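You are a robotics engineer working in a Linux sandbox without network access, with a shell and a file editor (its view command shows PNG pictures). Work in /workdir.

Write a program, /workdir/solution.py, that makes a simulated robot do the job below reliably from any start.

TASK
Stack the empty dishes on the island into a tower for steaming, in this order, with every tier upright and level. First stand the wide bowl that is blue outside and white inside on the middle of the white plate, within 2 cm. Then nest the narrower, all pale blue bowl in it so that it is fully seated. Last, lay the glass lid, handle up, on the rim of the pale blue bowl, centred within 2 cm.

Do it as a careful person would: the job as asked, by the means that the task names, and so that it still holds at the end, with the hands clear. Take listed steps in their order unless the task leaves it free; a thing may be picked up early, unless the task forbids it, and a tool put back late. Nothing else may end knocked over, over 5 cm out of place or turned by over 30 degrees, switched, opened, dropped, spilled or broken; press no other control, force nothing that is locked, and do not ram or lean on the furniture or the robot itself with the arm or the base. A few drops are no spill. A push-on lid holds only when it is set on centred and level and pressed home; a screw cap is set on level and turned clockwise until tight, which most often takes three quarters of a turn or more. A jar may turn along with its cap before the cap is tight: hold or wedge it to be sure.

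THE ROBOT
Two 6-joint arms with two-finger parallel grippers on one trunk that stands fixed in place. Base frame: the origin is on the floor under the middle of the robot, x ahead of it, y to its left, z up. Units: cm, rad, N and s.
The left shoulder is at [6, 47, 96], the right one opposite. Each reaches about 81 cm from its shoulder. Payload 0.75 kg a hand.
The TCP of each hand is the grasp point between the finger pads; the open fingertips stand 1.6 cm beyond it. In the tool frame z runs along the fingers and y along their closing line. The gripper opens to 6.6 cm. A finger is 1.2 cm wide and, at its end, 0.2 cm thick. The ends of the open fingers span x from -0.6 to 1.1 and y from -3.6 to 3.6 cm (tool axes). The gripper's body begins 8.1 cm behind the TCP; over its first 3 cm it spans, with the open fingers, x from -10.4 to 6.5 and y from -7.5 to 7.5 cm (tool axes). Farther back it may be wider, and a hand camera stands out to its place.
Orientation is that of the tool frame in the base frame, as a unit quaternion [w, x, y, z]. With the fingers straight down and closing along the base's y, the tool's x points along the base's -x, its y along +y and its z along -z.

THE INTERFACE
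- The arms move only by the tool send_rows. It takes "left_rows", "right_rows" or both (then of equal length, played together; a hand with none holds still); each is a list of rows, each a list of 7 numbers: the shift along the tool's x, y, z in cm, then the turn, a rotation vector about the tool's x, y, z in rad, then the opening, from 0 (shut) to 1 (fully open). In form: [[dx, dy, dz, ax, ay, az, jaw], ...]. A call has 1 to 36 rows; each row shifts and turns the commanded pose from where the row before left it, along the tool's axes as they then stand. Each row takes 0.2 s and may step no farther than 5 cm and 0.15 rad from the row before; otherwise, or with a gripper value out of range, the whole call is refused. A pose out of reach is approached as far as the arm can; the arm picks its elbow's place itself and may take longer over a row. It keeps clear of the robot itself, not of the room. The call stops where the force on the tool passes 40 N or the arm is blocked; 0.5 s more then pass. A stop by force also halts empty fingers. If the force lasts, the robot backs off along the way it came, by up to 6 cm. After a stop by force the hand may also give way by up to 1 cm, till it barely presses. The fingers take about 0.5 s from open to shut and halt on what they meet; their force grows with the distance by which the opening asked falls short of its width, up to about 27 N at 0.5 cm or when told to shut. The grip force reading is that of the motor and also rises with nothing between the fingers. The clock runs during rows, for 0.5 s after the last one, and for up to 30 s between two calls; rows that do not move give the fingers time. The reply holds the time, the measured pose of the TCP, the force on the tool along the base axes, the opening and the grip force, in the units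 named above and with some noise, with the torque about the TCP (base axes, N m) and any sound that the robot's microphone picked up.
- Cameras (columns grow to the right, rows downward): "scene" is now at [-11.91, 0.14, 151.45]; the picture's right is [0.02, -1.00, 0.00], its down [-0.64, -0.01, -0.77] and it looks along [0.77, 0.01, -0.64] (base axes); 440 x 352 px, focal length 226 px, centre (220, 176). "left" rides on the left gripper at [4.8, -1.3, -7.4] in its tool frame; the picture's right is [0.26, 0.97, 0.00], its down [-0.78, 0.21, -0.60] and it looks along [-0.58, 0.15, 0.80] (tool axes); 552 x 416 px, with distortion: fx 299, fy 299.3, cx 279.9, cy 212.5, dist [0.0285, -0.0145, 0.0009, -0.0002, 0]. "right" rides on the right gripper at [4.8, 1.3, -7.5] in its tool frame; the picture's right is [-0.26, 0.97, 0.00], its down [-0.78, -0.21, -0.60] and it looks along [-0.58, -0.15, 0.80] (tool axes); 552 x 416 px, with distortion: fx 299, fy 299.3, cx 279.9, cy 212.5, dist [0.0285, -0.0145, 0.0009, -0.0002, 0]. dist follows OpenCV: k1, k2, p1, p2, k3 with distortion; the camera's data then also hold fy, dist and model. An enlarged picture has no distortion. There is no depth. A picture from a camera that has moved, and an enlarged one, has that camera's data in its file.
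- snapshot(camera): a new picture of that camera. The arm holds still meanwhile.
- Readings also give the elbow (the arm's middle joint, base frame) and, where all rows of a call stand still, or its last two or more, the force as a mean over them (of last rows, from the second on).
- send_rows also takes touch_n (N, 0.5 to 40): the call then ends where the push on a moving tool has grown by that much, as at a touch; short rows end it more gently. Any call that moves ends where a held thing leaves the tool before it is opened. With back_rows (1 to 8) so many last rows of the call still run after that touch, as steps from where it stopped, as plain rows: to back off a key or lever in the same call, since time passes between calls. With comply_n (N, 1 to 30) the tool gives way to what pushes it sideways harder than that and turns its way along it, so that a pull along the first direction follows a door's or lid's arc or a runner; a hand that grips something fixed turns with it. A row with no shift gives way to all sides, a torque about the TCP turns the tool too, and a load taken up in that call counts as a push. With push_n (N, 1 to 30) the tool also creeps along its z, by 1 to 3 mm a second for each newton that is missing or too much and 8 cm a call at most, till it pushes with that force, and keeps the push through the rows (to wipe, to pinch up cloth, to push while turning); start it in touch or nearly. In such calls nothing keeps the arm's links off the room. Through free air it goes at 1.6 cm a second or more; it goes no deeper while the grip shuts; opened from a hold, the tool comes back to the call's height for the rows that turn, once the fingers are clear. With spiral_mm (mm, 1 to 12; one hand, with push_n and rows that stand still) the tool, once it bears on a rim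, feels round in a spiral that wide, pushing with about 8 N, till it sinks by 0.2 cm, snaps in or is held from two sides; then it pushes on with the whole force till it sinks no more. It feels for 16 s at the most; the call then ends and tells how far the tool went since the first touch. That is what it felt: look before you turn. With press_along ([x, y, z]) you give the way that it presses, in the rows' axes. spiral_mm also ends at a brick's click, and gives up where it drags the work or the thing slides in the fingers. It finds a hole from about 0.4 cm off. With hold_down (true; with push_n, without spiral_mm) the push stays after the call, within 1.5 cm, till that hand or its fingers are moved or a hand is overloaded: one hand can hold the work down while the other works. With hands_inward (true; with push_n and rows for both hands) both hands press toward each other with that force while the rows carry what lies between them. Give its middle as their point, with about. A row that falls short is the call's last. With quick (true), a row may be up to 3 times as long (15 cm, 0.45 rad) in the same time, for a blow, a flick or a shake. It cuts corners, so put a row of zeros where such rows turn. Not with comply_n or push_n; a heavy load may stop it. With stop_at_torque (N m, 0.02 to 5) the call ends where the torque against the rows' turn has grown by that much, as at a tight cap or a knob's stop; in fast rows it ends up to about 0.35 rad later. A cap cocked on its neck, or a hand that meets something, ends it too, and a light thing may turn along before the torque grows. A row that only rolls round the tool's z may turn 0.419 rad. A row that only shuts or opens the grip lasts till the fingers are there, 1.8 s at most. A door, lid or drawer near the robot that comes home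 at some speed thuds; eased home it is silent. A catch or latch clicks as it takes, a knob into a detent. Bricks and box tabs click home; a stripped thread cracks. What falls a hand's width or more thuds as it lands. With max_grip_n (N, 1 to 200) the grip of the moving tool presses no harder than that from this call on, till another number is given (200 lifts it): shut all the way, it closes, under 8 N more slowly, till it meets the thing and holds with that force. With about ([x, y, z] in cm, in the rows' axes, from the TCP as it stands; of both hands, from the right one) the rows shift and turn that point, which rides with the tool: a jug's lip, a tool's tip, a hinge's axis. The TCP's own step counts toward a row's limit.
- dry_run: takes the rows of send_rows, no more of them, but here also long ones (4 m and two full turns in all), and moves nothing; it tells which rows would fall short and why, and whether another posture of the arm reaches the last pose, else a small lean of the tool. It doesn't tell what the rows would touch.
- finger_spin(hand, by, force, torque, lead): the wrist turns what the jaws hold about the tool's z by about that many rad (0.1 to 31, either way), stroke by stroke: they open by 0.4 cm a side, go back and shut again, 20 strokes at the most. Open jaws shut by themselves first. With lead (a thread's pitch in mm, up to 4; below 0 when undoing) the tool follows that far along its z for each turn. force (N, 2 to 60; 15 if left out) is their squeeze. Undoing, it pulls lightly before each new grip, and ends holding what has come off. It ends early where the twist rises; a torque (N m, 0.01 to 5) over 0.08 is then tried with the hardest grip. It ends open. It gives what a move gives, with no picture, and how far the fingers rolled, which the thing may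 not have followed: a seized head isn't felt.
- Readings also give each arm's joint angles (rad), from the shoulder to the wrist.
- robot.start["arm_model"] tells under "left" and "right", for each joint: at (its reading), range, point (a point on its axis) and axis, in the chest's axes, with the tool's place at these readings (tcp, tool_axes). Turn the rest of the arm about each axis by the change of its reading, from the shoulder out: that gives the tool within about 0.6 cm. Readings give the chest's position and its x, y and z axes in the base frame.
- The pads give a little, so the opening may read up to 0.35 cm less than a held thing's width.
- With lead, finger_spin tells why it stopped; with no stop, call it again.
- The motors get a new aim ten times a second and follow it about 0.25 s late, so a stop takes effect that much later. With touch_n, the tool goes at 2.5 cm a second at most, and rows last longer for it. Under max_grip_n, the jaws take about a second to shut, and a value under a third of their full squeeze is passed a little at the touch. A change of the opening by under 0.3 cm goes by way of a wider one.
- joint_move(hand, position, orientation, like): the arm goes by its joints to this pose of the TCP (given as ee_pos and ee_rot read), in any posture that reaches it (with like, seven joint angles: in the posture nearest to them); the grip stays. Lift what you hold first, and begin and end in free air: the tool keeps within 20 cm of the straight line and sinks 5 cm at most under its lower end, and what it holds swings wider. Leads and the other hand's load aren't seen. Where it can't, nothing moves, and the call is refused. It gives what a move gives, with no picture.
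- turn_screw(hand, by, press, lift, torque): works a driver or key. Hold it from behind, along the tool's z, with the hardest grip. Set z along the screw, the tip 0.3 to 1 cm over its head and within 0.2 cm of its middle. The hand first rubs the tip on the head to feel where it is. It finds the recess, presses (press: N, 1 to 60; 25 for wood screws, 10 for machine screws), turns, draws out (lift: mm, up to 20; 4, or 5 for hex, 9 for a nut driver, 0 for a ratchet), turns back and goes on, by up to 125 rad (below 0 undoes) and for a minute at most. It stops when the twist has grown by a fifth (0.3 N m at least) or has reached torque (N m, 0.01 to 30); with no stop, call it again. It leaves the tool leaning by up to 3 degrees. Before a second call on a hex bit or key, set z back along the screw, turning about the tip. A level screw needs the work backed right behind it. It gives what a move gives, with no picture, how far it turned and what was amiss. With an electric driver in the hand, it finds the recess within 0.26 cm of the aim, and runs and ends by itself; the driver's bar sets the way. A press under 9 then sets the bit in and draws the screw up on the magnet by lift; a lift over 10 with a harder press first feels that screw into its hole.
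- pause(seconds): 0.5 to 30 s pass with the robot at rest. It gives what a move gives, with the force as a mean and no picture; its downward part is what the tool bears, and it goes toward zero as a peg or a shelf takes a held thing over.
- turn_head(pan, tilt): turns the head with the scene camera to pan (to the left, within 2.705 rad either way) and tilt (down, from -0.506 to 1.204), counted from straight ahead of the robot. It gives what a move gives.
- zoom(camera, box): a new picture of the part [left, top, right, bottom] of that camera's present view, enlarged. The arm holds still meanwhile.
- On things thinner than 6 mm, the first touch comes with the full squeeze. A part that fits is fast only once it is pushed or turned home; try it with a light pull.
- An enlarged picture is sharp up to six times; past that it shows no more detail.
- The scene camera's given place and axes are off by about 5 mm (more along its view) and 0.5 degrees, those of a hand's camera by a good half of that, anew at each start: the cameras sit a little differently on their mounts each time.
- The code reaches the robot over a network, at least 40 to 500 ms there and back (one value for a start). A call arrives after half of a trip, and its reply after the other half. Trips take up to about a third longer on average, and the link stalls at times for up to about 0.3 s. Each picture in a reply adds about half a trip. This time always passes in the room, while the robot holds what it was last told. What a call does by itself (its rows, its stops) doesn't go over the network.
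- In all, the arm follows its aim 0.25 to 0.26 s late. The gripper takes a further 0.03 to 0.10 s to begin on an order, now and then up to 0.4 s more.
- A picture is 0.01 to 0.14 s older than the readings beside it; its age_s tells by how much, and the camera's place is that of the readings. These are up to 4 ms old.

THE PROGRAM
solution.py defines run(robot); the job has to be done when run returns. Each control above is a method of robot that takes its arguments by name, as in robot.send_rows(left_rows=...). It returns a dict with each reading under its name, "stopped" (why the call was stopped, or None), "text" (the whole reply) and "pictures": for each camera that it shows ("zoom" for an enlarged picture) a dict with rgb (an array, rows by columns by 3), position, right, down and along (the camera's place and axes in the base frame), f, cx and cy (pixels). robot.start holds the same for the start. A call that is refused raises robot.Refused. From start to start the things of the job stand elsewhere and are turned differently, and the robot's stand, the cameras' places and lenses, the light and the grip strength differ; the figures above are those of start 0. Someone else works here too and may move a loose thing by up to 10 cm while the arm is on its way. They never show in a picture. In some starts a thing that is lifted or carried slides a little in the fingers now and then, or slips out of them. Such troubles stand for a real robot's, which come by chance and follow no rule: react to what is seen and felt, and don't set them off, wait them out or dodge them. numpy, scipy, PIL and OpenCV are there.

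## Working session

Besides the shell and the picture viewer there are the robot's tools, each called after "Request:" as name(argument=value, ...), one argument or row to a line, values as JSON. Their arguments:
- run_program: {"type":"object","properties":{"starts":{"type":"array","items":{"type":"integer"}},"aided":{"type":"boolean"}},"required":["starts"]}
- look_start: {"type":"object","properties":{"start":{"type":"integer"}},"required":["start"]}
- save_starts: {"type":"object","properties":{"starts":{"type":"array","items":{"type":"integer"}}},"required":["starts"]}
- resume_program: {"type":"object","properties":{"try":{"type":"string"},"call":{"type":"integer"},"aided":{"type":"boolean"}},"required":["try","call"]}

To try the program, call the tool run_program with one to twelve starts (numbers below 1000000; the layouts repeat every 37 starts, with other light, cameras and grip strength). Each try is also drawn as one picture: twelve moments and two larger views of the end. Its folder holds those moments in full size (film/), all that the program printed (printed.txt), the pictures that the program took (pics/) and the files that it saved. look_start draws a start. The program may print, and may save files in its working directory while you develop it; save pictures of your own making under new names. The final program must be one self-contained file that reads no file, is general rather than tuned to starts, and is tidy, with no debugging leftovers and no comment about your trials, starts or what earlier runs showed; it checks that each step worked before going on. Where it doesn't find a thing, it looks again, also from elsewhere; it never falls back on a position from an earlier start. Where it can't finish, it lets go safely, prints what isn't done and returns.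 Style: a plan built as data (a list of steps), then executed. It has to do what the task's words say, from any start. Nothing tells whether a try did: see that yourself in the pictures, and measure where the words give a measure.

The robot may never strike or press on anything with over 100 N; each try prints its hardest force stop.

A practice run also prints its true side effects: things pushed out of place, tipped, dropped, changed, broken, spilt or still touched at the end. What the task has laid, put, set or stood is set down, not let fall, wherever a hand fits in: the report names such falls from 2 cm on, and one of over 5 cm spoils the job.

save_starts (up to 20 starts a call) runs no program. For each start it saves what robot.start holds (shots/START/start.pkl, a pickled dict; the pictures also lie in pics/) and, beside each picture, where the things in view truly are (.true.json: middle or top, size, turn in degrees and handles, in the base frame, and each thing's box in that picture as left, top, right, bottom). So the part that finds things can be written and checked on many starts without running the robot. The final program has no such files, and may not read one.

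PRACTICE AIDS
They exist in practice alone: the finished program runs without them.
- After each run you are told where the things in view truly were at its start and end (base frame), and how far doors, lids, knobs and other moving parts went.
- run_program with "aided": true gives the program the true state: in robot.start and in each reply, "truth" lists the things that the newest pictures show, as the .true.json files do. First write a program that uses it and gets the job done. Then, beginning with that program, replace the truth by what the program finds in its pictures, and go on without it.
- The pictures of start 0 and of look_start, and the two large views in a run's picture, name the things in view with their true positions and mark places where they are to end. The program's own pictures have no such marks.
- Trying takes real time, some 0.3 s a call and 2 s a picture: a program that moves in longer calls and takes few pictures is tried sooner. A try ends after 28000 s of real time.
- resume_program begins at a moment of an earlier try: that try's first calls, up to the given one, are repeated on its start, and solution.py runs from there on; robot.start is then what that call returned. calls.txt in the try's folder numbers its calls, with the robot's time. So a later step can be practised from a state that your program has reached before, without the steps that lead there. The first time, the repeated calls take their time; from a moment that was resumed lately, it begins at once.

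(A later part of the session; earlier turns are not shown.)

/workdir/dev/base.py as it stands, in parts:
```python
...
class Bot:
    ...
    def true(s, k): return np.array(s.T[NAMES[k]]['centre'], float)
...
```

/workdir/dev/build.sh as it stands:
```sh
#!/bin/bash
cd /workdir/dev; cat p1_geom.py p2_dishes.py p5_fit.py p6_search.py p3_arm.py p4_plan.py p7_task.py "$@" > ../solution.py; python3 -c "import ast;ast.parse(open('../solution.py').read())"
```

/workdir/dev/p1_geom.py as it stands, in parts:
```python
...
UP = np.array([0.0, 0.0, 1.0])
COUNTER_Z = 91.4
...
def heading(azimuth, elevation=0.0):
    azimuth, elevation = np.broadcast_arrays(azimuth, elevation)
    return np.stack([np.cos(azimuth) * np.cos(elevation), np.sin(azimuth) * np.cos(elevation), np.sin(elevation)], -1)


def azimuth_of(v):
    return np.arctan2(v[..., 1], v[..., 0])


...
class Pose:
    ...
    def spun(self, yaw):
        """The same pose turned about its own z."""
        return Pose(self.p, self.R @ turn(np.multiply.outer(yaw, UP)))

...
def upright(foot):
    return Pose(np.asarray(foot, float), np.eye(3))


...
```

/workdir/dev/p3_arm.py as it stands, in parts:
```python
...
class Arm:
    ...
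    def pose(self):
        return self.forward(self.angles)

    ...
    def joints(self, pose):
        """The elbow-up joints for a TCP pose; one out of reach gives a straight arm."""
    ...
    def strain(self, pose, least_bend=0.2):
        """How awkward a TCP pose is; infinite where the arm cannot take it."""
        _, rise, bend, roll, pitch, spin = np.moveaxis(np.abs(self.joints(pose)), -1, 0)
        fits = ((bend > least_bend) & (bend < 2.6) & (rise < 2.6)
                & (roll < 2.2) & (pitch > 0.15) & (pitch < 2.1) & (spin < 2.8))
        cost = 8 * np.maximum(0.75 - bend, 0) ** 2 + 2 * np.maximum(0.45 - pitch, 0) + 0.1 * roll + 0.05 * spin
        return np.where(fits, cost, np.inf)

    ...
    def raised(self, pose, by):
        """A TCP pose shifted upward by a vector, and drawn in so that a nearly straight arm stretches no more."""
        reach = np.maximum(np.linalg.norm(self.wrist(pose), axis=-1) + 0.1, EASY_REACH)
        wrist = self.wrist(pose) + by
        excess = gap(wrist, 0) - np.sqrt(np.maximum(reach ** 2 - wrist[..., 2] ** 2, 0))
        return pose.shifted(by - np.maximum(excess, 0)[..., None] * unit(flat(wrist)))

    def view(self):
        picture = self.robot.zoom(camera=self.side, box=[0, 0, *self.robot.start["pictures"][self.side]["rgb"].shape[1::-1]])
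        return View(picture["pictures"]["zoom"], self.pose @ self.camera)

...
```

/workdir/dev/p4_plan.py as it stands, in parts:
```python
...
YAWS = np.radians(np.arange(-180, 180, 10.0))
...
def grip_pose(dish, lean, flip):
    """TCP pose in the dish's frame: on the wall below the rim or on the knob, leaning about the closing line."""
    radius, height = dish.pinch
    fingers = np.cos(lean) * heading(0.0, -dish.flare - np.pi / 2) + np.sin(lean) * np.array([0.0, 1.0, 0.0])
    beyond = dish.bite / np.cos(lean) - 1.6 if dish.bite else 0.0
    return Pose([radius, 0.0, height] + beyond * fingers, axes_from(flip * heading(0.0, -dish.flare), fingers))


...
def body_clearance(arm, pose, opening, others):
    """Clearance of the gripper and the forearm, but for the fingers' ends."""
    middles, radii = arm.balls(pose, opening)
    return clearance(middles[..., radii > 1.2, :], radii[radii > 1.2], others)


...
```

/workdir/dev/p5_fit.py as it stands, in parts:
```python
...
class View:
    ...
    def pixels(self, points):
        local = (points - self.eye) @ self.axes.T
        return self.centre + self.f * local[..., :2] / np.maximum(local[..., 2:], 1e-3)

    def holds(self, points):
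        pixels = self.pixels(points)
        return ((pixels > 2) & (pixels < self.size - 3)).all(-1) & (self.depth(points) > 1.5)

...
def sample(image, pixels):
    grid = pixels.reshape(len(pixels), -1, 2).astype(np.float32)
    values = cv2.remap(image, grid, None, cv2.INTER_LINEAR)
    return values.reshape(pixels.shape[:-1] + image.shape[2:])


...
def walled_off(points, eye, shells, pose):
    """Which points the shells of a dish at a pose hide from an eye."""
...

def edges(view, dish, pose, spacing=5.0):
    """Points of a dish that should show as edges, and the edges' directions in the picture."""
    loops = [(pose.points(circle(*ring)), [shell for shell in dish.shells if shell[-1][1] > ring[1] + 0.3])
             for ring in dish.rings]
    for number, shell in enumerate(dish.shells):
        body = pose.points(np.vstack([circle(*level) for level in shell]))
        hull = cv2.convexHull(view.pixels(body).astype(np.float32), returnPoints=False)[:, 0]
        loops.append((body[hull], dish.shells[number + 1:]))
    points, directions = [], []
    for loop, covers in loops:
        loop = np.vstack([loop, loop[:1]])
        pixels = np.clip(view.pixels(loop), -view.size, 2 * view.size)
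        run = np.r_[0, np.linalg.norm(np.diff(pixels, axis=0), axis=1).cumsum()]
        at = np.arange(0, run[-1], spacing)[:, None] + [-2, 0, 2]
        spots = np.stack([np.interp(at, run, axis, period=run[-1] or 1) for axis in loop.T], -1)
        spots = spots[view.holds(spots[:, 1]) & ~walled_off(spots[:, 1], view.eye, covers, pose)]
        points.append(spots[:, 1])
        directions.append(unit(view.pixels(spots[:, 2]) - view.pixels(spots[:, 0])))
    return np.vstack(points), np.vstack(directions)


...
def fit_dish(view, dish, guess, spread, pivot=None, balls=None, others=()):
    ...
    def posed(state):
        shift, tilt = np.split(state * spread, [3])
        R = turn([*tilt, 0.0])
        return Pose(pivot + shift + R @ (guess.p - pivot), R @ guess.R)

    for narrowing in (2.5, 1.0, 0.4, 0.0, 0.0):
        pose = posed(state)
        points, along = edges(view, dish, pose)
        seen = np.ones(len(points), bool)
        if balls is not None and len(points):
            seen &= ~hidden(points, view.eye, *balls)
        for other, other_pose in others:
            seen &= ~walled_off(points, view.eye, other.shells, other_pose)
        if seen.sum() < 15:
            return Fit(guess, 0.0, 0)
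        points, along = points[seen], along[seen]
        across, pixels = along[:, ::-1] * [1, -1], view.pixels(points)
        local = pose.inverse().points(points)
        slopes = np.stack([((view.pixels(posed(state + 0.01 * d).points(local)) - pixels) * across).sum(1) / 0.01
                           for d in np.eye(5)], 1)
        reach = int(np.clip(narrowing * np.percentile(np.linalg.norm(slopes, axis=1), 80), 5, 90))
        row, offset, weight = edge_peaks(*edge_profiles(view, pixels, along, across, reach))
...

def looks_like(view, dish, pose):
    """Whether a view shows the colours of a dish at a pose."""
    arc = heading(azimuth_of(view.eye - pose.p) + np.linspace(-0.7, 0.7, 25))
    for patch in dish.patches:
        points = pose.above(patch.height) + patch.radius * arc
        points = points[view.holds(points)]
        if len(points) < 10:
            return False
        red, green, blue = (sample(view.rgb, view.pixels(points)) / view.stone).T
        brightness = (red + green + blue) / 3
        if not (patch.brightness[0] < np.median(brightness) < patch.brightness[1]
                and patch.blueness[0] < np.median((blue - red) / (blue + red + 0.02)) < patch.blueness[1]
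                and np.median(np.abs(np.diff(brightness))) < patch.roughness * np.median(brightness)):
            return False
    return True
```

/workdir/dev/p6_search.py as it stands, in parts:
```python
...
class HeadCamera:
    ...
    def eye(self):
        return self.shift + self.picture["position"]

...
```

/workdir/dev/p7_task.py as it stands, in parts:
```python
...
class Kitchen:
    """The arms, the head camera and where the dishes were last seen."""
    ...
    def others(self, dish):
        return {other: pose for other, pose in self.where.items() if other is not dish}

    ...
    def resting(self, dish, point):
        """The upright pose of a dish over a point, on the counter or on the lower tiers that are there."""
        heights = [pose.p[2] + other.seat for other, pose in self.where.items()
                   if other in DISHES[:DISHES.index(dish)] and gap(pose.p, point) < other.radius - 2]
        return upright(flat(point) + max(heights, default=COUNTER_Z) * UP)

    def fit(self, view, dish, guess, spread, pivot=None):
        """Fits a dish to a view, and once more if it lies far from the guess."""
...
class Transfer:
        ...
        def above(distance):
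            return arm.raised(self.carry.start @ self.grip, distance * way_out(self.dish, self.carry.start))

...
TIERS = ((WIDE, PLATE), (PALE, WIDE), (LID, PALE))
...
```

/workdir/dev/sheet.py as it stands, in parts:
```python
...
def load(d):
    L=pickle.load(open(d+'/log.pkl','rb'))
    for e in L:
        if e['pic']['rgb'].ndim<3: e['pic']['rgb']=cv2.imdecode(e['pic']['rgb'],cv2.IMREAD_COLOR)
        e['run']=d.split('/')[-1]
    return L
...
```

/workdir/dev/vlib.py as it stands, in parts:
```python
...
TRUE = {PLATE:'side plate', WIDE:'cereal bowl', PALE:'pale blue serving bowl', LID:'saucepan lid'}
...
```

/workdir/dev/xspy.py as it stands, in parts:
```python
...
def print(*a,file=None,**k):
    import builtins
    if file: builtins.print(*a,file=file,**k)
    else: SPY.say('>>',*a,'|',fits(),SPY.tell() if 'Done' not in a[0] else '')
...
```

```bash
cd /workdir; cat dev/p7_task.py
```

```text
# ---------------------------------------------------------------------------- keeping track of the dishes

CLEAR = 0.5                    # support at which a fit is believed
CLEAR_COVERED = 0.3            # the same for a dish under others
LEVEL = np.radians(4.0)

# How far a dish may be from a guess: shifted in x, y, z and tilted about x, y.
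RESTING = (1.3, 1.3, 0.0, 0.06, 0.06)
ASKEW = (2.0, 2.0, 1.5, 0.25, 0.25)
HELD = (0.8, 0.8, 0.6, 0.13, 0.13)
FROM_HAND = (1.0, 1.0, 0.8, 0.07, 0.07)


class Mishap(Exception):
    """Something did not go as planned."""


def expect(condition, otherwise):
    if not condition:
        raise Mishap(otherwise)


class Kitchen:
    """The arms, the head camera and where the dishes were last seen."""

    def __init__(self, robot):
        self.arms = [Arm(robot, "left"), Arm(robot, "right")]
        self.head = HeadCamera(robot)
        self.where = {}

    def others(self, dish):
        return {other: pose for other, pose in self.where.items() if other is not dish}

    def load_on(self, dish):
        """The dishes that rest in or on a dish, from the bottom up."""
        return [other for other in DISHES[DISHES.index(dish) + 1:] if dish in self.where and other in self.where
                and gap(self.where[other].p, self.where[dish].p) < dish.radius - 2]

    def resting(self, dish, point):
        """The upright pose of a dish over a point, on the counter or on the lower tiers that are there."""
        heights = [pose.p[2] + other.seat for other, pose in self.where.items()
                   if other in DISHES[:DISHES.index(dish)] and gap(pose.p, point) < other.radius - 2]
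        return upright(flat(point) + max(heights, default=COUNTER_Z) * UP)

    def fit(self, view, dish, guess, spread, pivot=None):
        """Fits a dish to a view, and once more if it lies far from the guess."""
        middles, radii = map(np.concatenate, zip(*(arm.balls(arm.pose, arm.width) for arm in self.arms)))
        apart = np.linalg.norm(middles - view.eye, axis=1) > radii + 1.5
        covers = (middles[apart], radii[apart]), self.others(dish).items()
        fit = fit_dish(view, dish, guess, spread, pivot, *covers)
        if np.linalg.norm(fit.pose.p - guess.p) > 1.0 or fit.support < CLEAR:
            fit = max(fit, fit_dish(view, dish, fit.pose, spread, pivot, *covers), key=lambda f: f.support)
        return fit

    def confirm(self, dish, guess, view=None):
        """Looks for a resting dish near a guess and notes its pose; False if it is not there."""
        view = view or self.head.look(guess.above(dish.height / 2))
        fit = self.fit(view, dish, self.resting(dish, guess.p), RESTING)
        if self.load_on(dish):
            found = fit.support > CLEAR_COVERED
        else:
            if fit.support < CLEAR + 0.1 or fit.pose.tilt > LEVEL:
                askew = self.fit(view, dish, guess, ASKEW, guess.above(dish.height / 2))
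                fit = askew if askew.support > fit.support + 0.05 else fit
            found = fit.support > CLEAR and looks_like(view, dish, fit.pose)
        if found:
            self.where[dish] = fit.pose if fit.pose.tilt > LEVEL else self.squared(dish, fit.pose)
        return found

    def squared(self, dish, pose):
        """The upright resting pose with the same middle of the rim."""
        return self.resting(dish, pose.above(dish.bulk[0][1]))

    def viewpoints(self):
        """Maps of the counter, each from somewhere else, with the view to confirm finds in (None: the head's)."""
        for y in (0.0, 25.0, -25.0):
            if y:
                self.head.face(np.array([50.0, y, COUNTER_Z]))
            yield self.head.map(y), None
        self.head.face(np.array([50.0, 0.0, COUNTER_Z]))
        for arm in self.arms:
            for y in (0.6, 0.1):
                middle = np.array([52.0, y * arm.shoulder[1], COUNTER_Z])
                arrived = arm.travel(look_pose(arm, middle, outward_axes(arm, middle), 48.0))
                view = arm.view()
                arm.travel(arm.home)
                if arrived:
                    yield CounterMap([view]), view

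    def take_stock(self):
        """Finds every dish again where it was, or else searches for it."""
        for dish in [dish for dish in DISHES if dish in self.where and not self.confirm(dish, self.where[dish])]:
            del self.where[dish]
        viewpoints = self.viewpoints()
        while missing := [dish for dish in DISHES if dish not in self.where]:
            counter, view = next(viewpoints, (None, None))
            expect(counter, "cannot find the " + " or the ".join(dish.name for dish in missing) + " standing upright")
            for dish in missing:
                stacked = [self.resting(dish, pose.p) for pose in self.where.values()]
                any(self.confirm(dish, guess) or view and self.confirm(dish, guess, view)
                    for guess in counter.candidates(dish)[:3] + stacked)

    def level_head(self):
        """Corrects the head camera's given height by how large the dishes on the counter look."""
        fits = [self.fit(self.head.look(pose.above(dish.height / 2)), dish, pose, (1.5, 1.5, 1.5, 0, 0))
                for dish, pose in self.where.items()]
        rises = [fit.pose.p[2] - pose.p[2] for fit, pose in zip(fits, self.where.values()) if fit.support > CLEAR]
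        self.head.shift -= np.mean(rises or [0.0]) * UP

    def plan(self, dish, start, end, arms=None):
        return plan_carry(arms or self.arms, dish, start, end, self.others(dish), self.head.eye)

    def plan_aside(self, dish, end):
        """The easiest Carry to a bare spot of the counter from which the dish can go on to `end`, and both ways' cost."""
        spots = [spot for spot in self.head.map().free_spots(dish.radius + 2.5)
                 if all(gap(spot, pose.p) > other.radius + dish.radius + 2.5 for other, pose in self.others(dish).items())]
        tried, best = [], (None, np.inf)
        for spot in sorted(spots, key=lambda spot: max(gap(spot, arm.shoulder) for arm in self.arms)):
            if len(tried) < 8 and all(gap(spot, other) > 3.5 for other in tried):
                tried.append(spot)
                there = self.plan(dish, self.where[dish], upright(spot))
                on = there and self.plan(dish, upright(spot), end)
                if on and there.cost + on.cost < best[1]:
                    best = there, there.cost + on.cost
        return best


# ---------------------------------------------------------------------------- moving one dish

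class Transfer:
    """Takes a dish along a Carry, onto a base or (without one) onto the counter, and watches it on the way."""

    def __init__(self, kitchen, dish, carry, base=None):
        self.kitchen, self.dish, self.carry, self.base = kitchen, dish, carry, base
        self.arm, self.where = carry.arm, kitchen.where
        self.grip = carry.grip
        self.offset = np.zeros(3)

    def run(self):
        try:
            for step in (self.align, self.take, self.lift, self.bring, self.set_down):
                step()
        except Mishap as mishap:
            print(f"{self.dish.name}: {mishap}")
            if self.holding:
                self.put_back()
        self.let_go()

    @property
    def holding(self):
        return self.arm.opening == 0 and self.dish.width[0] < self.arm.width < self.dish.width[1]

    @property
    def held(self):
        """Pose of the dish in the hand."""
        return self.arm.pose @ self.grip.inverse()

    def check_unmoved(self, allowed):
        """Makes sure that the dish still stands where the hand is going, and follows it if it has shifted a little."""
        was = self.where[self.dish]
        fit = self.kitchen.fit(self.kitchen.head.look(was.above(self.dish.height / 2)), self.dish, was, (1, 1, 0, 0, 0))
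        if fit.count > 60:
            expect(fit.support > CLEAR and gap(fit.pose.p, was.p) < allowed, "it has been moved")
            self.where[self.dish] = fit.pose
            self.carry.start = Pose(fit.pose.p, self.carry.start.R)

    def align(self):
        """Looks at the dish from the hand, to learn where the hand truly is."""
        arm, dish = self.arm, self.dish
        for look in plan_looks(arm, dish, self.carry.start @ self.grip, self.where)[:9:3]:
            expect(arm.travel(look), "the arm was stopped on its way")
            view = arm.view()
            self.check_unmoved(0.5)
            seen = self.kitchen.fit(view, dish, self.where[dish], FROM_HAND, arm.pose.p)
            if seen.support > CLEAR + 0.05:
                arm.calibrate(seen.pose, self.where[dish], dish.pinch[1])
                self.carry = self.kitchen.plan(dish, self.where[dish], self.carry.end, [arm]) or self.carry
                self.grip = self.carry.grip
                return
        raise Mishap("the hand's camera does not see it")

    def take(self):
        arm = self.arm

        def above(distance):
            return arm.raised(self.carry.start @ self.grip, distance * way_out(self.dish, self.carry.start))

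        arm.opening = self.dish.wide_open
        expect(arm.travel(above(STANDOFF)) and arm.reach(above(STANDOFF), within=0.4), "the hand cannot get above it")
        self.check_unmoved(1.0)
        expect(arm.move(above(1.5), 0.8) and arm.reach(above(0.0), 0.6), "the fingers cannot get round it")
        self.check_unmoved(1.2)
        arm.reach(above(0.0), 0.6)
        arm.open_to(0.0)
        expect(self.holding, "the fingers closed on nothing")

    def go(self, tcp, step, within=0.3):
        """Moves the held dish."""
        arrived = self.arm.reach(tcp, step, within)
        if self.holding:
            self.where[self.dish] = self.held
        expect(self.holding, "it slipped out of the fingers")
        expect(arrived, "the arm was stopped while carrying it")

    def watch(self, lower=0.0):
        """Measures how the dish sits in the fingers."""
        kitchen, dish = self.kitchen, self.dish
        view = kitchen.head.look(self.held.above(dish.height / 2) - lower * UP)
        fit = kitchen.fit(view, dish, self.held, HELD, self.arm.pose.p)
        if fit.support < CLEAR + 0.15:
            fit = max(fit, kitchen.fit(view, dish, self.held, ASKEW, self.arm.pose.p), key=lambda f: f.support)
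        if fit.support > CLEAR:
            self.where[dish] = fit.pose
            self.grip = fit.pose.inverse() @ self.arm.pose
        else:
            expect(fit.count < 60, "it is not in the hand as it should be")
        return view

    def watch_base(self, view):
        """Follows the base; the tiers above the wide bowl move with that."""
        tier = WIDE if self.base is PALE else self.base
        was = self.where[tier]
        fit = self.kitchen.fit(view, tier, was, (1, 1, 0, 0, 0))
        if fit.count > 30:
            expect(fit.support > CLEAR_COVERED and gap(fit.pose.p, was.p) < 3, f"the {tier.name} has been moved")
            for dish in {tier, self.base}:
                self.where[dish] = self.where[dish].shifted(fit.pose.p - was.p)

    def aim(self, pose):
        """TCP pose that brings the dish to a pose, or to one as near to it in yaw and tilt as the arm reaches."""
        yaws = np.linspace(-0.7, 0.7, 15)
        tilt = self.held.R @ self.held.levelled().R.T
        for share in (0.0, 0.35, 0.7, 1.0):
            poses = Pose(pose.p, turn(share * turn_vector(tilt)) @ pose.R).spun(yaws)
            cost = 2 * np.abs(yaws) + station_cost(self.arm, self.dish, self.grip, poses, self.dish.loose,
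                                                   self.kitchen.others(self.dish), self.kitchen.head.eye, 1.0, 0.22)
            if np.isfinite(cost.min()):
                return (poses @ self.grip)[cost.argmin()]
        raise Mishap("its place is out of reach")

    @property
    def seat(self):
        """Where the foot is to stand."""
        return self.where[self.base].above(self.base.seat) if self.base else self.carry.end.p

    def over_seat(self, height):
        return self.arm.raised(self.aim(Pose(self.seat - self.offset, self.carry.end.R)), height * UP)

    def lift(self):
        """Raises the dish to its carrying height, turning the hand so that it hangs level."""
        self.go(self.arm.raised(self.arm.pose, 3.5 * UP), 0.8, within=1.0)
        for _ in range(2):
            self.watch()
            tilt = self.held.tilt
            level = Pose(self.arm.pose.p, (self.held.levelled() @ self.grip).R)
            if not np.isfinite(self.arm.strain(level)):
                level = self.arm.pose
            foot = (level @ self.grip.inverse()).p
            self.go(self.arm.raised(level, max(self.carry.height - foot[2], 0) * UP), 1.0, within=0.6)
            if tilt < 2 * LEVEL:
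                break

    def bring(self):
        """Carries the dish to just above its place."""
        height = self.carry.height - self.seat[2]
        self.go(self.over_seat(height), 1.5, within=0.6)
        for _ in range(3):
            view = self.watch(lower=height / 2)
            if self.base:
                self.watch_base(view)
            tcp = self.over_seat(height)
            if np.linalg.norm((tcp @ self.grip.inverse()).p - self.held.p) < 0.8:
                break
            self.go(tcp, 1.0, within=0.4)

    def press(self):
        """Lowers the dish until it bears on its seat."""
        seated = self.over_seat(0.0)
        for depth in (0.6, 1.2):
            self.arm.move(seated.shifted(-depth * UP), 0.4, pressing=True)
            if self.arm.pose.p[2] > seated.p[2] - depth + 0.3:
                break

    def set_down(self):
        """Stands the dish on its seat, and once more if it comes to stand off the middle."""
        for _ in range(3):
            self.go(self.over_seat(1.8), 0.8)
            self.watch()
            self.go(self.over_seat(1.5), 0.6, within=0.2)
            self.press()
            self.where[self.dish] = down = self.held.shifted((self.seat - self.held.p) * UP)
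            fit = self.kitchen.fit(self.kitchen.head.look(down.above(self.dish.height / 2)), self.dish, down,
                                   (0.8, 0.8, 0.0, 0.08, 0.08))
            miss = flat(fit.pose.p - self.seat)
            if not (self.holding and self.base and fit.support > CLEAR and np.linalg.norm(miss) > 0.8):
                break
            self.offset += 0.7 * miss

    def put_back(self):
        """Returns the held dish to where it came from; failing that, lowers it where it is."""
        self.base, self.carry.end, self.offset = None, self.carry.start, np.zeros(3)
        try:
            for step in (self.lift, self.bring, self.set_down):
                step()
        except Mishap:
            if self.holding:
                drop = self.held.p[2] - self.kitchen.resting(self.dish, self.held.p).p[2]
                self.arm.move(self.arm.pose.shifted(-(drop + 0.5) * UP), 0.5, pressing=True)

    def let_go(self):
        """Eases off, opens the fingers, draws them out along the wall and parks the arm."""
        arm = self.arm
        if arm.opening == 0:
            arm.move(arm.pose)
            arm.open_to(self.dish.loose)
        start, out = arm.pose, way_out(self.dish, self.held.levelled())
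        for distance in (1.5, 3.5, STANDOFF):
            arm.move(arm.raised(start, distance * out), 0.7)
        arm.opening = FULL_OPENING
        expect(arm.travel(arm.home), f"the {arm.side} arm cannot be parked")


# ---------------------------------------------------------------------------- the job

ATTEMPTS = 7


def park_arms(kitchen):
    for arm in kitchen.arms:
        expect(arm.travel(arm.home), f"the {arm.side} arm cannot be parked")


def find_dishes(kitchen):
    kitchen.take_stock()
    kitchen.level_head()
    kitchen.take_stock()


def sits(kitchen, dish, base, within):
    pose = kitchen.where[dish]
    return gap(pose.p, kitchen.where[base].p) < within and pose.tilt < LEVEL


def stack(kitchen, dish, base):
    """Sets a dish on its base, by way of the counter and the other hand where one arm does not reach both."""
    for attempt in range(ATTEMPTS + 1):
        if sits(kitchen, dish, base, 1.7 if attempt > 3 or kitchen.load_on(dish) else 1.2):
            return
        expect(attempt < ATTEMPTS, f"the {dish.name} does not come to sit level and centred on the {base.name}")
        in_the_way = [other for other in kitchen.load_on(base) + kitchen.load_on(dish) if other is not dish]
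        moved = max(in_the_way, key=DISHES.index, default=dish)
        end = kitchen.resting(moved, kitchen.where[base].p)
        carry = None if in_the_way else kitchen.plan(dish, kitchen.where[dish], end)
        aside, cost = kitchen.plan_aside(moved, end) if carry is None or carry.cost > 4.0 else (None, np.inf)
        if carry and carry.cost < cost + 1.0:
            Transfer(kitchen, dish, carry, base).run()
        else:
            expect(aside, f"no arm can take the {moved.name} where it has to go")
            Transfer(kitchen, moved, aside).run()
        kitchen.take_stock()


TIERS = ((WIDE, PLATE), (PALE, WIDE), (LID, PALE))


def check_tower(kitchen):
    """Rebuilds the tower from any tier that has shifted since it was set."""
    for dish, base in TIERS:
        if not sits(kitchen, dish, base, 1.7):
            stack(kitchen, dish, base)


PLAN = [
    ("park the arms", park_arms),
    ("find the dishes", find_dishes),
    ("stand the wide bowl on the plate", stack, WIDE, PLATE),
    ("nest the pale bowl in the wide bowl", stack, PALE, WIDE),
    ("lay the lid on the pale bowl", stack, LID, PALE),
    ("check the tower", check_tower),
]


def run(robot):
    kitchen = Kitchen(robot)
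    for number, (title, step, *dishes) in enumerate(PLAN):
        try:
            step(kitchen, *dishes)
        except (Mishap, robot.Refused) as trouble:
            print(f"Stopped: {trouble}. Not done: {', '.join(title for title, *_ in PLAN[number:])}.")
            return
        print("Done:", title)
```

```bash
cd /workdir; dev/build.sh xspy.py; cat dev/vlib.py dev/sheet.py; nproc; free -g
```

```text
import sys,glob,pickle,re,time,types,json
from sheet import load, sheet
exec(''.join(open('/workdir/dev/'+f).read() for f in ['p1_geom.py','p2_dishes.py','p5_fit.py','p6_search.py','p3_arm.py','p4_plan.py','p7_task.py']))
np.set_printoptions(precision=2,suppress=True,linewidth=200)
TRUE = {PLATE:'side plate', WIDE:'cereal bowl', PALE:'pale blue serving bowl', LID:'saucepan lid'}
KEY = {v[:4]:k for k,v in TRUE.items()}
RB=types.SimpleNamespace(start=pickle.load(open('/workdir/shots/0/start.pkl','rb')))
ARMS={s:Arm(RB,s) for s in ('left','right')}
def V(e): return View(e['pic'],camera_pose(e['pic']))
def tfoot(e,d): return np.array(e['T'][TRUE[d]]['centre'],float)-d.height/2*UP
def armat(e,side):
    a=ARMS[side]; a.reading=e['r']; return a
def draw(view,dish,pose,im=None,col=(255,0,0),scale=2,balls=None,others=()):
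    if im is None: im=cv2.resize(view.rgb.astype(np.uint8),None,fx=scale,fy=scale,interpolation=cv2.INTER_CUBIC)
    P,_=edges(view,dish,pose)
    seen=np.ones(len(P),bool)
    if balls is not None and len(P): seen&=~hidden(P,view.eye,*balls)
    for o,op in others: seen&=~walled_off(P,view.eye,o.shells,op)
    for u in view.pixels(P[seen]): cv2.circle(im,tuple(int(x*16) for x in (u+.5)*scale-.5),24,col,-1,cv2.LINE_AA,4)
    return im
import pickle,sys,numpy as np,cv2,re,glob
def load(d):
    L=pickle.load(open(d+'/log.pkl','rb'))
    for e in L:
        if e['pic']['rgb'].ndim<3: e['pic']['rgb']=cv2.imdecode(e['pic']['rgb'],cv2.IMREAD_COLOR)
        e['run']=d.split('/')[-1]
    return L
def sheet(ims, cols, out='/workdir/pics/z.png', size=(390,300), labels=None):
    ims=[cv2.resize(i,size,interpolation=cv2.INTER_AREA).copy() for i in ims]
    if labels:
        for i,l in zip(ims,labels): cv2.putText(i,l,(4,14),0,0.45,(0,0,0),3,cv2.LINE_AA); cv2.putText(i,l,(4,14),0,0.45,(255,255,0),1,cv2.LINE_AA)
    while len(ims)%cols: ims.append(np.zeros_like(ims[0]))
    cv2.imwrite(out,np.vstack([np.hstack(ims[i:i+cols]) for i in range(0,len(ims),cols)])[...,::-1])
if __name__=='__main__':
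    L=[e for d in sorted(glob.glob(sys.argv[1])) for e in load(d) if re.search(sys.argv[2],e['tag'])]
    w=int(sys.argv[4]) if len(sys.argv)>4 else 390
    sheet([e['pic']['rgb'] for e in L],int(sys.argv[3]),size=(w,int(w*.78)),labels=[f"{e['run'][4:]} {e['n']} {e['tag']}" for e in L])
2
               total        used        free      shared  buff/cache   available
Mem:               3           0           3           0           0           3
Swap:              0           0           0
```

Request:
run_program(
  starts=[2,4],
  aided=true,
)

```text
start 2: the program ran to its end; ended at 194 s after 153 calls; force stops 0; side effects: none; picture: runs/016_start2/film.png
truly, at the start (base frame, cm): cereal bowl middle [37.9, -13.0, 94.8], turned -90.0 degrees; side plate middle [48.9, 5.0, 92.4], turned -90.0 degrees; pale blue serving bowl middle [41.9, 25.0, 95.6], turned -90.0 degrees; spare bowl top [37.9, -13.0, 92.2], turned -90.0 degrees; saucepan lid middle [63.0, -19.4, 94.3], turned -155.0 degrees; vent key middle [38.1, -45.2, 92.0], slid to -0.0 (shut 0.0, open 0.2); near burner grate middle [51.8, -72.1, 94.1], turned -90.0 degrees; skillet middle [48.3, -72.4, 100.5], turned 100.0 degrees
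truly, at the end (base frame, cm): cereal bowl middle [48.9, 4.9, 95.4], turned -169.0 degrees; side plate middle [48.9, 5.0, 92.4], turned -90.0 degrees; pale blue serving bowl middle [49.0, 4.8, 97.0], turned 1.0 degrees; spare bowl top [48.9, 4.9, 92.8], turned -169.0 degrees; saucepan lid middle [49.0, 4.7, 104.1], turned -135.0 degrees; near burner grate middle [51.8, -72.1, 94.1], turned -90.0 degrees; skillet middle [48.3, -72.4, 100.5], turned 100.0 degrees
truly, parts that move: vent key slides from 0 (shut) to 2 (open) mm: -0 at the start, -0 to -0 on the way, -0 at the end; island spoon drawer slides from 0 (shut) to 360 (open) mm: 0 at the start, 0 to 0 on the way, 0 at the end; downdraft vent slides from 0 (shut) to 200 (open) mm: -0 at the start, -0 to -0 on the way, -0 at the end; island utensil drawer slides from 0 (shut) to 360 (open) mm: 0 at the start, 0 to 0 on the way, 0 at the end

start 4: the program ran to its end; ended at 138 s after 149 calls; force stops 0; side effects: none; picture: runs/016_start4/film.png
truly, at the start (base frame, cm): cereal bowl middle [32.0, -19.0, 94.8], turned -172.0 degrees; side plate middle [43.5, 5.0, 92.4], turned -90.0 degrees; pale blue serving bowl middle [36.5, 25.0, 95.6], turned -90.0 degrees; spare bowl top [32.0, -19.0, 92.2], turned -172.0 degrees; saucepan lid middle [52.5, -15.0, 94.3], turned -90.0 degrees; vent key middle [33.1, -45.2, 92.0], slid to -0.0 (shut 0.0, open 0.2)
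truly, at the end (base frame, cm): cereal bowl middle [43.7, 5.2, 95.4], turned 120.0 degrees; side plate middle [43.5, 5.0, 92.4], turned -90.0 degrees; pale blue serving bowl middle [43.9, 5.1, 97.0], turned -21.0 degrees; spare bowl top [43.7, 5.2, 92.8], turned 120.0 degrees; saucepan lid middle [52.5, -15.0, 94.3], turned -90.0 degrees; near burner grate middle [46.8, -72.1, 94.1], turned -90.0 degrees; skillet middle [43.3, -72.4, 100.5], turned 100.0 degrees; wooden spoon middle [65.4, 62.0, 92.2], turned -5.0 degrees; serving spoon middle [65.5, 55.0, 92.5], turned -10.0 degrees
truly, parts that move: vent key slides from 0 (shut) to 2 (open) mm: -0 at the start, -0 to -0 on the way, -0 at the end; island spoon drawer slides from 0 (shut) to 360 (open) mm: 0 at the start, 0 to 0 on the way, 0 at the end; downdraft vent slides from 0 (shut) to 200 (open) mm: -0 at the start, -0 to -0 on the way, -0 at the end; island utensil drawer slides from 0 (shut) to 360 (open) mm: 0 at the start, 0 to 0 on the way, 0 at the end
```

```bash
cd /workdir; cat runs/016_start2/log.txt; cat runs/016_start4/log.txt
```

```text
4 6s >> Done: park the arms |  
10 6s STOCK side[1.3 0.8 0. ] t0/0 cere[0.9 0.3 0. ] t0/0 pale[ 1.1  1.2 -0. ] t0/0 sauc[ 1.7 -0.   0. ] t0/0 | S0.85/148 C0.89/279 P0.79/313 L0.62/302
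18 6s STOCK side[0.  0.6 0. ] t0/0 cere[-0.2  0.6  0. ] t0/0 pale[-0.2  0.5 -0. ] t0/0 sauc[0.  0.5 0. ] t0/0 | S0.99/149 C0.98/282 P0.84/316 L0.64/303 S1.00/149 C0.99/278 P0.89/313 L0.67/306
18 6s >> Done: find the dishes |  
22 20s >> wide blue and white bowl: it has been moved | C0.11/215 side[48.9  5.  91.4]t0 cere[ 41.8 -19.8  91.4]t0 pale[41.9  25.   91.45]t0 sauc[ 63.  -19.4  91.4]t0
28 31s   let_go   cere w 6.58 true-seat [ -6.1 -26.4  -0.6] t0 est [-11.22 -18.01  -0.6 ] t0 | 
35 31s STOCK side[0.  0.6 0. ] t0/0 pale[-0.2  0.5 -0. ] t0/0 sauc[0.4 0.4 0. ] t0/0 cere[-0.2  0.6  0. ] t0/0 | S1.00/149 C0.12/275 C0.19/327 P0.88/309 L0.54/304 L0.60/304 C0.96/268
39 39s   align    cere right cost 0.9 lean 20 bend 0.95>0.69 bias [ 0.2 -0.1 -0.  -0.1  0.4 -0.5] | C0.90/239 C0.93/259
52 57s   take     cere w 1.10 moved [0. 0. 0.] t0 | C0.85/267 C0.87/252
55 61s   lift     cere w 0.95 true-seat [ -6.7 -26.7   4.7] t1 est [ -6.63 -26.83   4.46] t0 sag 7 | C0.86/270
57 67s   bring    cere w 0.95 true-seat [-0.9 -0.3  4. ] t1 est [-0.54 -0.27  3.5 ] t1 | C0.93/214 S0.92/97
64 75s   press    cere w 0.95 true-seat [-0.2  0.   0.4] t1 est [-0.19  0.    1.64] t0 | C0.89/211
65 75s   set_down cere w 0.95 true-seat [-0.2  0.   0.4] t1 est [ 0.18  0.1  -0.  ] t1 | C0.92/214
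73 88s   let_go   cere w 6.55 true-seat [-0.1  0.   0. ] t0 est [ 0.18  0.1  -0.  ] t1 | 
77 88s STOCK side[0.  0.6 0. ] t0/0 pale[-0.2  0.5 -0. ] t0/0 sauc[-0.   0.5  0. ] t0/0 cere[-0.1  0.5  0. ] t0/0 | S0.96/103 C0.98/257 P0.86/309 L0.65/304
77 88s >> Done: stand the wide bowl on the plate |  
81 94s   align    pale left cost 0.8 lean -5 bend 0.91>0.73 bias [ 0.3 -0.3 -0.3  1.5  0.6 -0.5] | P0.83/294 P0.69/347
92 111s   take     pale w 0.37 moved [-0.2  0.   0. ] t1 | P0.66/296 P0.78/281
95 115s   lift     pale w 0.37 true-seat [-11.2  21.8   8.8] t0 est [-11.26  21.71   8.83] t0 sag 2 | P0.65/288
97 122s   bring    pale w 0.37 true-seat [-4.4  3.   8.6] t1 est [-4.47  3.04  8.55] t2 | P0.70/271 C0.95/154
101 129s   press    pale w 0.37 true-seat [0.2 0.  0. ] t1 est [-0.49  0.24  1.55] t0 | P0.76/243
102 129s   set_down pale w 0.37 true-seat [0.2 0.  0. ] t1 est [ 0.09 -0.13 -0.  ] t1 | P0.83/241
110 142s   let_go   pale w 6.58 true-seat [ 0.1 -0.1  0. ] t0 est [ 0.09 -0.13 -0.  ] t1 | 
117 142s STOCK side[0.  0.5 0. ] t0/0 sauc[-0.   0.5  0. ] t0/0 cere[-0.   0.6  0. ] t0/0 pale[-0.2  0.5  0. ] t0/0 | S0.90/104 C0.87/167 P0.85/270 L0.65/303 P0.83/270
117 142s >> Done: nest the pale bowl in the wide bowl |  
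121 150s   align    sauc right cost 1.6 lean -50 bend 1.21>0.67 bias [ 0.2 -0.2 -0.  -0.2  0.5  0.4] | L0.58/280 L0.77/314
131 164s   take     sauc w 3.72 moved [0. 0. 0.] t0 | L0.64/274 L0.61/171
135 169s   lift     sauc w 3.72 true-seat [ 13.8 -24.1   2.6] t2 est [ 14.34 -24.14   2.41] t1 sag 2 | L0.71/174
137 174s   bring    sauc w 3.72 true-seat [-1.3 -1.1  3.2] t1 est [-1.06 -0.95  2.89] t1 | L0.79/189 C0.95/110
141 179s   press    sauc w 3.72 true-seat [-0.2 -0.1  0. ] t1 est [-0.39 -0.46  1.44] t0 | L0.78/188
142 179s   set_down sauc w 3.72 true-seat [-0.1 -0.1  0. ] t1 est [ 0.25 -0.06 -0.  ] t0 | L0.75/190
149 193s   let_go   sauc w 6.61 true-seat [ 0.  -0.1  0. ] t0 est [ 0.25 -0.06 -0.  ] t0 | 
153 193s STOCK side[0.1 0.6 0. ] t0/0 sauc[-0.3  0.5  0. ] t0/0 cere[-0.   0.5  0. ] t0/0 pale[-0.2  0.5  0. ] t0/0 | S0.88/99 C0.93/104 P0.73/204 L0.72/337
153 193s >> Done: lay the lid on the pale bowl |  
153 193s >> Done: check the tower |  
153 193s END side[48.9  5.  91.4]t0 cere[48.9  4.9 92. ]t0 pale[49.    4.8  92.85]t0 sauc[ 49.    4.7 101.2]t0
4 8s >> Done: park the arms |  
10 8s STOCK side[-0.5 -1.   0. ] t0/0 cere[-0.7 -1.1  0. ] t0/0 pale[-0.6 -0.8 -0. ] t0/0 sauc[-0.6 -1.2  0. ] t0/0 | S1.00/152 C0.96/291 P0.86/311 L0.80/342
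18 8s STOCK side[-0.8 -1.   0. ] t0/0 cere[-0.9 -1.   0. ] t0/0 pale[-0.8 -0.9 -0. ] t0/0 sauc[-1.  -1.1  0. ] t0/0 | S1.00/153 C0.96/290 P0.89/312 L0.77/343 S1.00/152 C0.98/290 P0.88/311 L0.80/342
18 8s >> Done: find the dishes |  
22 15s   align    cere right cost 0.4 lean 5 bend 1.34>0.72 bias [-0.1  0.3 -0.   1.   0.1  0.1] | C0.93/273 C0.96/282
34 28s   take     cere w 0.96 moved [-0.1  0.   0. ] t1 | C0.98/287 C0.89/271
37 31s   lift     cere w 0.85 true-seat [-11.6 -24.    5.4] t1 est [-11.78 -24.05   5.5 ] t0 sag 5 | C0.88/294
39 37s   bring    cere w 0.85 true-seat [-1.2 -1.1  4.8] t1 est [-1.19 -0.99  4.79] t1 | C0.97/239 S0.96/100
43 42s   press    cere w 0.85 true-seat [0.  0.2 0.1] t1 est [-0.34 -0.32  1.58] t0 | C0.95/234
44 42s   set_down cere w 0.85 true-seat [0.  0.2 0.1] t1 est [ 0.06  0.25 -0.  ] t1 | C0.96/237
52 54s   let_go   cere w 6.58 true-seat [0.1 0.3 0. ] t0 est [ 0.06  0.25 -0.  ] t1 | 
56 54s STOCK side[-0.8 -1.   0. ] t0/0 cere[-0.8 -1.   0. ] t0/0 pale[-0.8 -0.9 -0. ] t0/0 sauc[-1.  -1.1  0. ] t0/0 | S0.93/106 C0.98/261 P0.90/311 L0.80/351
56 54s >> Done: stand the wide bowl on the plate |  
60 58s   align    pale left cost 0.8 lean -5 bend 1.19>0.82 bias [-0.9  0.2  0.1 -0.7 -0.3  1.7] | P0.82/300 P0.84/335
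70 71s   take     pale w 0.38 moved [0.4 0.  0. ] t1 | P0.76/311 P0.80/285
73 75s   lift     pale w 0.38 true-seat [-6.8 19.9  8.8] t1 est [-6.88 19.98  8.89] t0 sag 2 | P0.65/280
75 80s   bring    pale w 0.38 true-seat [-3.   3.   8.6] t1 est [-3.23  3.1   8.74] t0 | P0.63/268 P0.64/268 C0.97/172
79 86s   press    pale w 0.38 true-seat [0.2 0.  0. ] t1 est [-0.37  0.3   1.48] t0 | P0.69/253
80 86s   set_down pale w 0.38 true-seat [0.2 0.  0. ] t1 est [-0.06 -0.18 -0.  ] t1 | P0.84/241
88 98s   let_go   pale w 6.59 true-seat [ 0.2 -0.1  0. ] t0 est [-0.06 -0.18 -0.  ] t1 | 
149 136s >> Stopped: cannot find the pale blue bowl standing upright. Not done: nest the pale bowl in the wide bowl, lay the lid on the pale bowl, check the tower. | S0.92/105 C0.84/176 P0.91/278 L0.80/351 P0.90/279 P0.91/279 P0.16/280 P0.43/250 P0.91/286 P0.92/286 P0.22/297 P0.50/234 P0.93/294 P0.93/294 P0.12/298 P0.50/252 P0.93/278 P0.18/175 P0.36/149 P0.90/279 P0.20/174 P0.37/149 P0.15/284 P0.48/290 P0.00/77 P0.00/82 P0.91/287 P0.65/157 P0.90/280 P0.65/157 P0.93/278 P0.65/157 P0.91/279 P0.65/157 P0.16/280 P0.44/247 P0.10/106 P0.36/100 P0.93/278 P0.61/114 P0.62/73 P0.92/279 P0.57/90 P0.62/72 P0.16/280 P0.42/233 P0.11/131 P0.31/134 P0.91/273 P0.30/168 P0.46/200 P0.93/285 P0.41/138 P0.42/125 P0.94/278 P0.43/139 P0.47/200 P0.90/279 P0.42/140 P0.47/199 P0.16/277 P0.48/284 P0.09/159 P0.47/176 side[43.5  5.  91.4]t0 cere[43.7  5.2 92. ]t0 pale[43.9   5.1  92.85]t0 sauc[ 52.5 -15.   91.4]t0
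149 136s END side[43.5  5.  91.4]t0 cere[43.7  5.2 92. ]t0 pale[43.9   5.1  92.85]t0 sauc[ 52.5 -15.   91.4]t0
```

View /workdir/runs/016_start4/film.png

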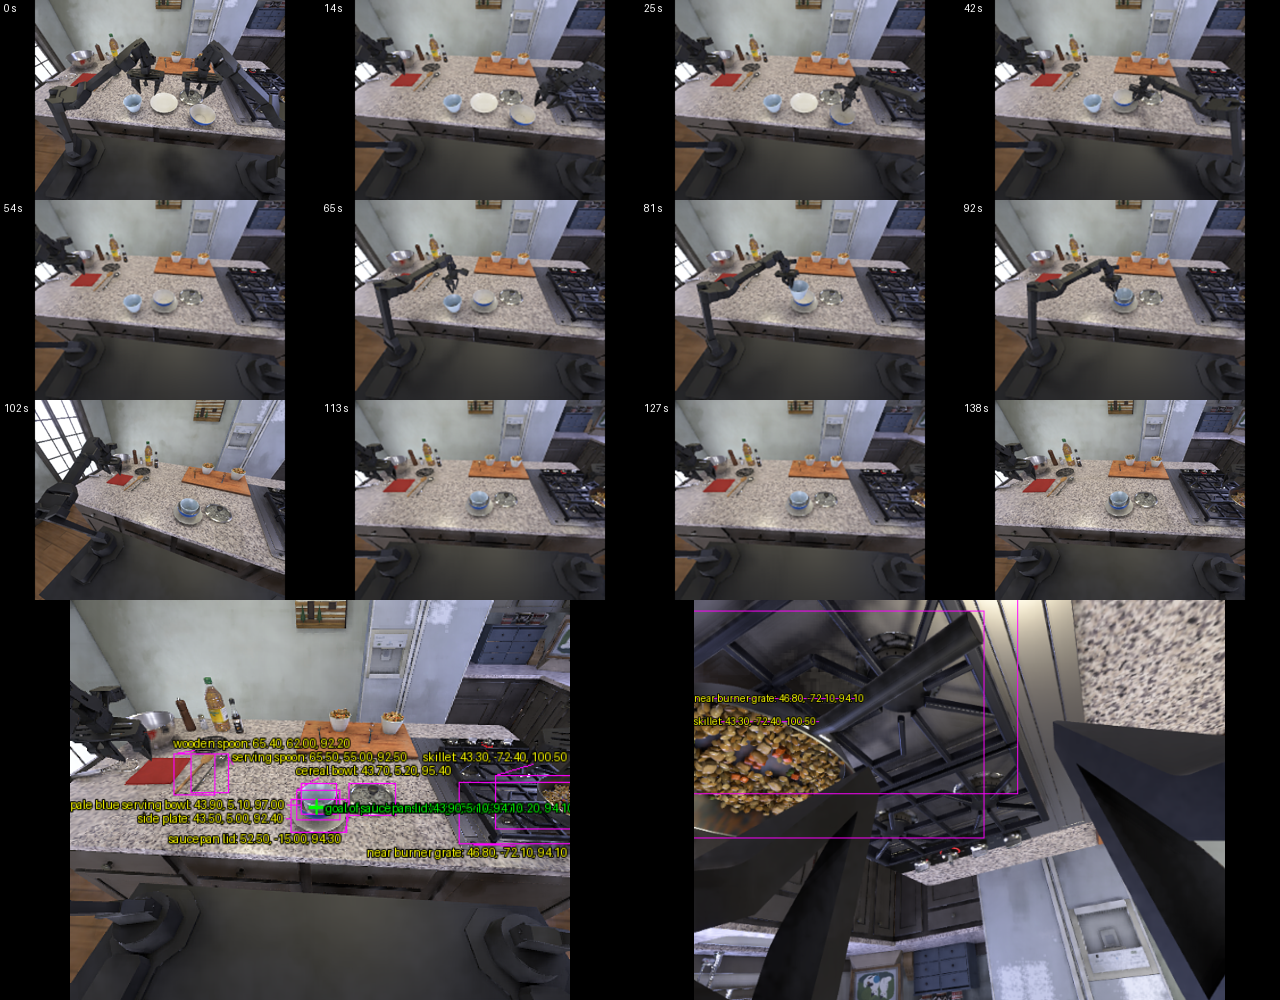

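```bash
cd /workdir/dev; python3 - <<'E'
import re
s=open('p5_fit.py').read()
old=s[s.index('def looks_like'):]
new='''def looks_like(view, dish, pose, others=()):
    """Whether a view shows the colours of a dish at a pose, as far as `others` do not hide it."""
    arc = heading(azimuth_of(view.eye - pose.p) + np.linspace(-0.7, 0.7, 25))
    for patch in dish.patches:
        points = pose.above(patch.height) + patch.radius * arc
        if view.holds(points).sum() < 10:
            return False
        points = points[view.holds(points) & ~behind(points, view.eye, others)]
        if len(points) < 20:
            continue
        red, green, blue = (sample(view.rgb, view.pixels(points)) / view.stone).T
        brightness = (red + green + blue) / 3
        if not (patch.brightness[0] < np.median(brightness) < patch.brightness[1]
                and patch.blueness[0] < np.median((blue - red) / (blue + red + 0.02)) < patch.blueness[1]
                and np.median(np.abs(np.diff(brightness))) < patch.roughness * np.median(brightness)):
            return False
    return True
'''
s=s.replace(old,new)
s=s.replace('''def edges(view''','''def behind(points, eye, others):
    """Which points any of some pairs of dish and pose hide from an eye."""
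    return np.any([np.zeros(len(points), bool)] + [walled_off(points, eye, dish.shells, pose) for dish, pose in others], axis=0)


def edges(view''')
s=s.replace('''        seen = np.ones(len(points), bool)
        if balls''','''        seen = ~behind(points, view.eye, others)
        if balls''').replace('''        for other, other_pose in others:
            seen &= ~walled_off(points, view.eye, other.shells, other_pose)
''','')
s=s.replace('''        if view.holds(points).sum() < 10:
            return False
        points = points[view.holds(points) & ~behind(points, view.eye, others)]
        if len(points) < 20:
            continue
''','''        points = points[view.holds(points)]
        if len(points) < 10:
            return False
        if behind(points, view.eye, others).mean() > 0.2:
            continue
''')
open('p5_fit.py','w').write(s)
s=open('p7_task.py').read()
s=s.replace("looks_like(view, dish, fit.pose)","looks_like(view, dish, fit.pose, self.others(dish).items())")
open('p7_task.py','w').write(s)
E
cat > t_far.py <<'E'
from vlib import *
for s in (0,26):
    T={}
    for c in ['scene','left','right']:
        for t in json.load(open(f'../shots/{s}/pics/000_{c}.true.json'))['things']: T[t['name']]=t
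    rb=types.SimpleNamespace(start=pickle.load(open(f'../shots/{s}/start.pkl','rb')))
    k=Kitchen(rb); k.where={d:upright([*T[n]['centre'][:2],COUNTER_Z]) for d,n in TRUE.items()}
    print(s,{d.name:p.p for d,p in k.where.items()},[a.shoulder for a in k.arms],k.arms[0].upper,k.arms[0].fore,k.arms[0].hand)
    for d,base in TIERS:
        end=k.resting(d,k.where[base].p)
        for arm in k.arms:
          print(d.name,arm.side)
          for lean in (30,40,50,60,70,80):
            best=(0,)
            for sg in (1,-1):
              for flip in (1,-1):
                g=grip_pose(d,np.radians(sg*lean),flip); tcp=end.spun(YAWS)@g
                q=arm.joints(tcp); room=body_clearance(arm,tcp,d.loose,k.others(d))
                ok=np.isfinite(arm.strain(tcp,0.05))&(room>0.7)
                if ok.any():
                    i=np.argmax(np.where(ok,-q[:,2],0))
                    best=max(best,(round(-q[i,2],2),round(room[i],1),sg,flip,str(q[i]),round(float(arm.strain(arm.raised(tcp[i],10*UP))),2)))
            print('  ',lean,best)
        k.where[d]=end
E
python3 t_far.py
```

```text
0 {'white plate': array([65.5,  5. , 91.4]), 'wide blue and white bowl': array([ 49.1, -24.3,  91.4]), 'pale blue bowl': array([58. , 23.3, 91.4]), 'glass lid': array([ 73.1, -17.1,  91.4])} [array([ 5.99, 47.01, 96.01]), array([  5.99, -46.99,  96.01])] 30.584097174839084 29.99749322860162 19.971634885506997
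wide blue and white bowl left
   30 (np.float64(0.29), np.float64(2.1), 1, -1, '[-0.6   0.44 -0.29 -0.29  1.2   1.09]', 1.97)
   40 (np.float64(0.58), np.float64(2.9), 1, -1, '[-0.6   0.56 -0.58 -0.4   0.89  1.05]', 0.34)
   50 (np.float64(0.76), np.float64(2.7), 1, -1, '[-0.62  0.61 -0.76 -0.51  0.6   1.04]', 0.09)
   60 (np.float64(0.85), np.float64(0.7), 1, -1, '[-0.59  0.6  -0.85 -0.96  0.49  1.48]', 0.13)
   70 (0,)
   80 (0,)
wide blue and white bowl right
   30 (0,)
   40 (0,)
   50 (0,)
   60 (0,)
   70 (0,)
   80 (0,)
pale blue bowl left
   30 (0,)
   40 (np.float64(0.23), np.float64(0.9), 1, 1, '[-0.62  0.42 -0.23 -0.25  1.07 -2.41]', inf)
   50 (0,)
   60 (0,)
   70 (0,)
   80 (0,)
pale blue bowl right
   30 (0,)
   40 (0,)
   50 (0,)
   60 (0,)
   70 (0,)
   80 (0,)
glass lid left
   30 (0,)
   40 (0,)
   50 (0,)
   60 (np.float64(0.43), np.float64(4.0), 1, -1, '[-0.59  0.56 -0.43 -0.15  0.67  0.18]', 0.94)
   70 (np.float64(0.71), np.float64(3.4), 1, 1, '[-0.59  0.66 -0.71 -0.35  0.32 -2.77]', inf)
   80 (np.float64(0.8), np.float64(1.6), 1, 1, '[-0.52  0.65 -0.8  -1.49  0.35 -1.6 ]', 0.29)
glass lid right
   30 (0,)
   40 (0,)
   50 (0,)
   60 (0,)
   70 (0,)
   80 (0,)
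26 {'white plate': array([65. ,  2.9, 91.4]), 'wide blue and white bowl': array([ 52.5, -18.2,  91.4]), 'pale blue bowl': array([58. , 22.9, 91.4]), 'glass lid': array([ 74. , -17.1,  91.4])} [array([ 6.  , 47.  , 96.01]), array([  6.  , -47.  ,  96.01])] 30.580992462639273 30.007052504369703 19.971464643335498
wide blue and white bowl left
   30 (0,)
   40 (np.float64(0.49), np.float64(3.4), 1, -1, '[-0.64  0.51 -0.49 -0.36  0.92  0.99]', 0.69)
   50 (np.float64(0.68), np.float64(2.7), 1, -1, '[-0.66  0.57 -0.68 -0.44  0.62  0.95]', 0.13)
   60 (np.float64(0.79), np.float64(0.7), 1, -1, '[-0.63  0.57 -0.79 -0.89  0.48  1.38]', 0.12)
   70 (0,)
   80 (0,)
wide blue and white bowl right
   30 (0,)
   40 (0,)
   50 (0,)
   60 (np.float64(0.38), np.float64(0.7), 1, -1, '[ 0.7   0.36 -0.38 -0.58  0.58  1.02]', 1.28)
   70 (0,)
   80 (0,)
pale blue bowl left
   30 (0,)
   40 (0,)
   50 (0,)
   60 (0,)
   70 (0,)
   80 (0,)
pale blue bowl right
   30 (0,)
   40 (0,)
   50 (0,)
   60 (0,)
   70 (0,)
   80 (0,)
glass lid left
   30 (0,)
   40 (0,)
   50 (0,)
   60 (np.float64(0.29), np.float64(4.0), 1, -1, '[-0.62  0.49 -0.29 -0.1   0.72  0.11]', 1.85)
   70 (np.float64(0.64), np.float64(2.6), 1, -1, '[-0.62  0.62 -0.64 -0.22  0.34  0.23]', 0.14)
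   80 (np.float64(0.79), np.float64(1.6), 1, 1, '[-0.68  0.64 -0.79  1.41  0.16  1.7 ]', 0.55)
glass lid right
   30 (0,)
   40 (0,)
   50 (0,)
   60 (0,)
   70 (0,)
   80 (np.float64(0.43), np.float64(1.3), 1, -1, '[ 0.7   0.44 -0.43 -0.03  0.19  0.03]', 1.07)
```

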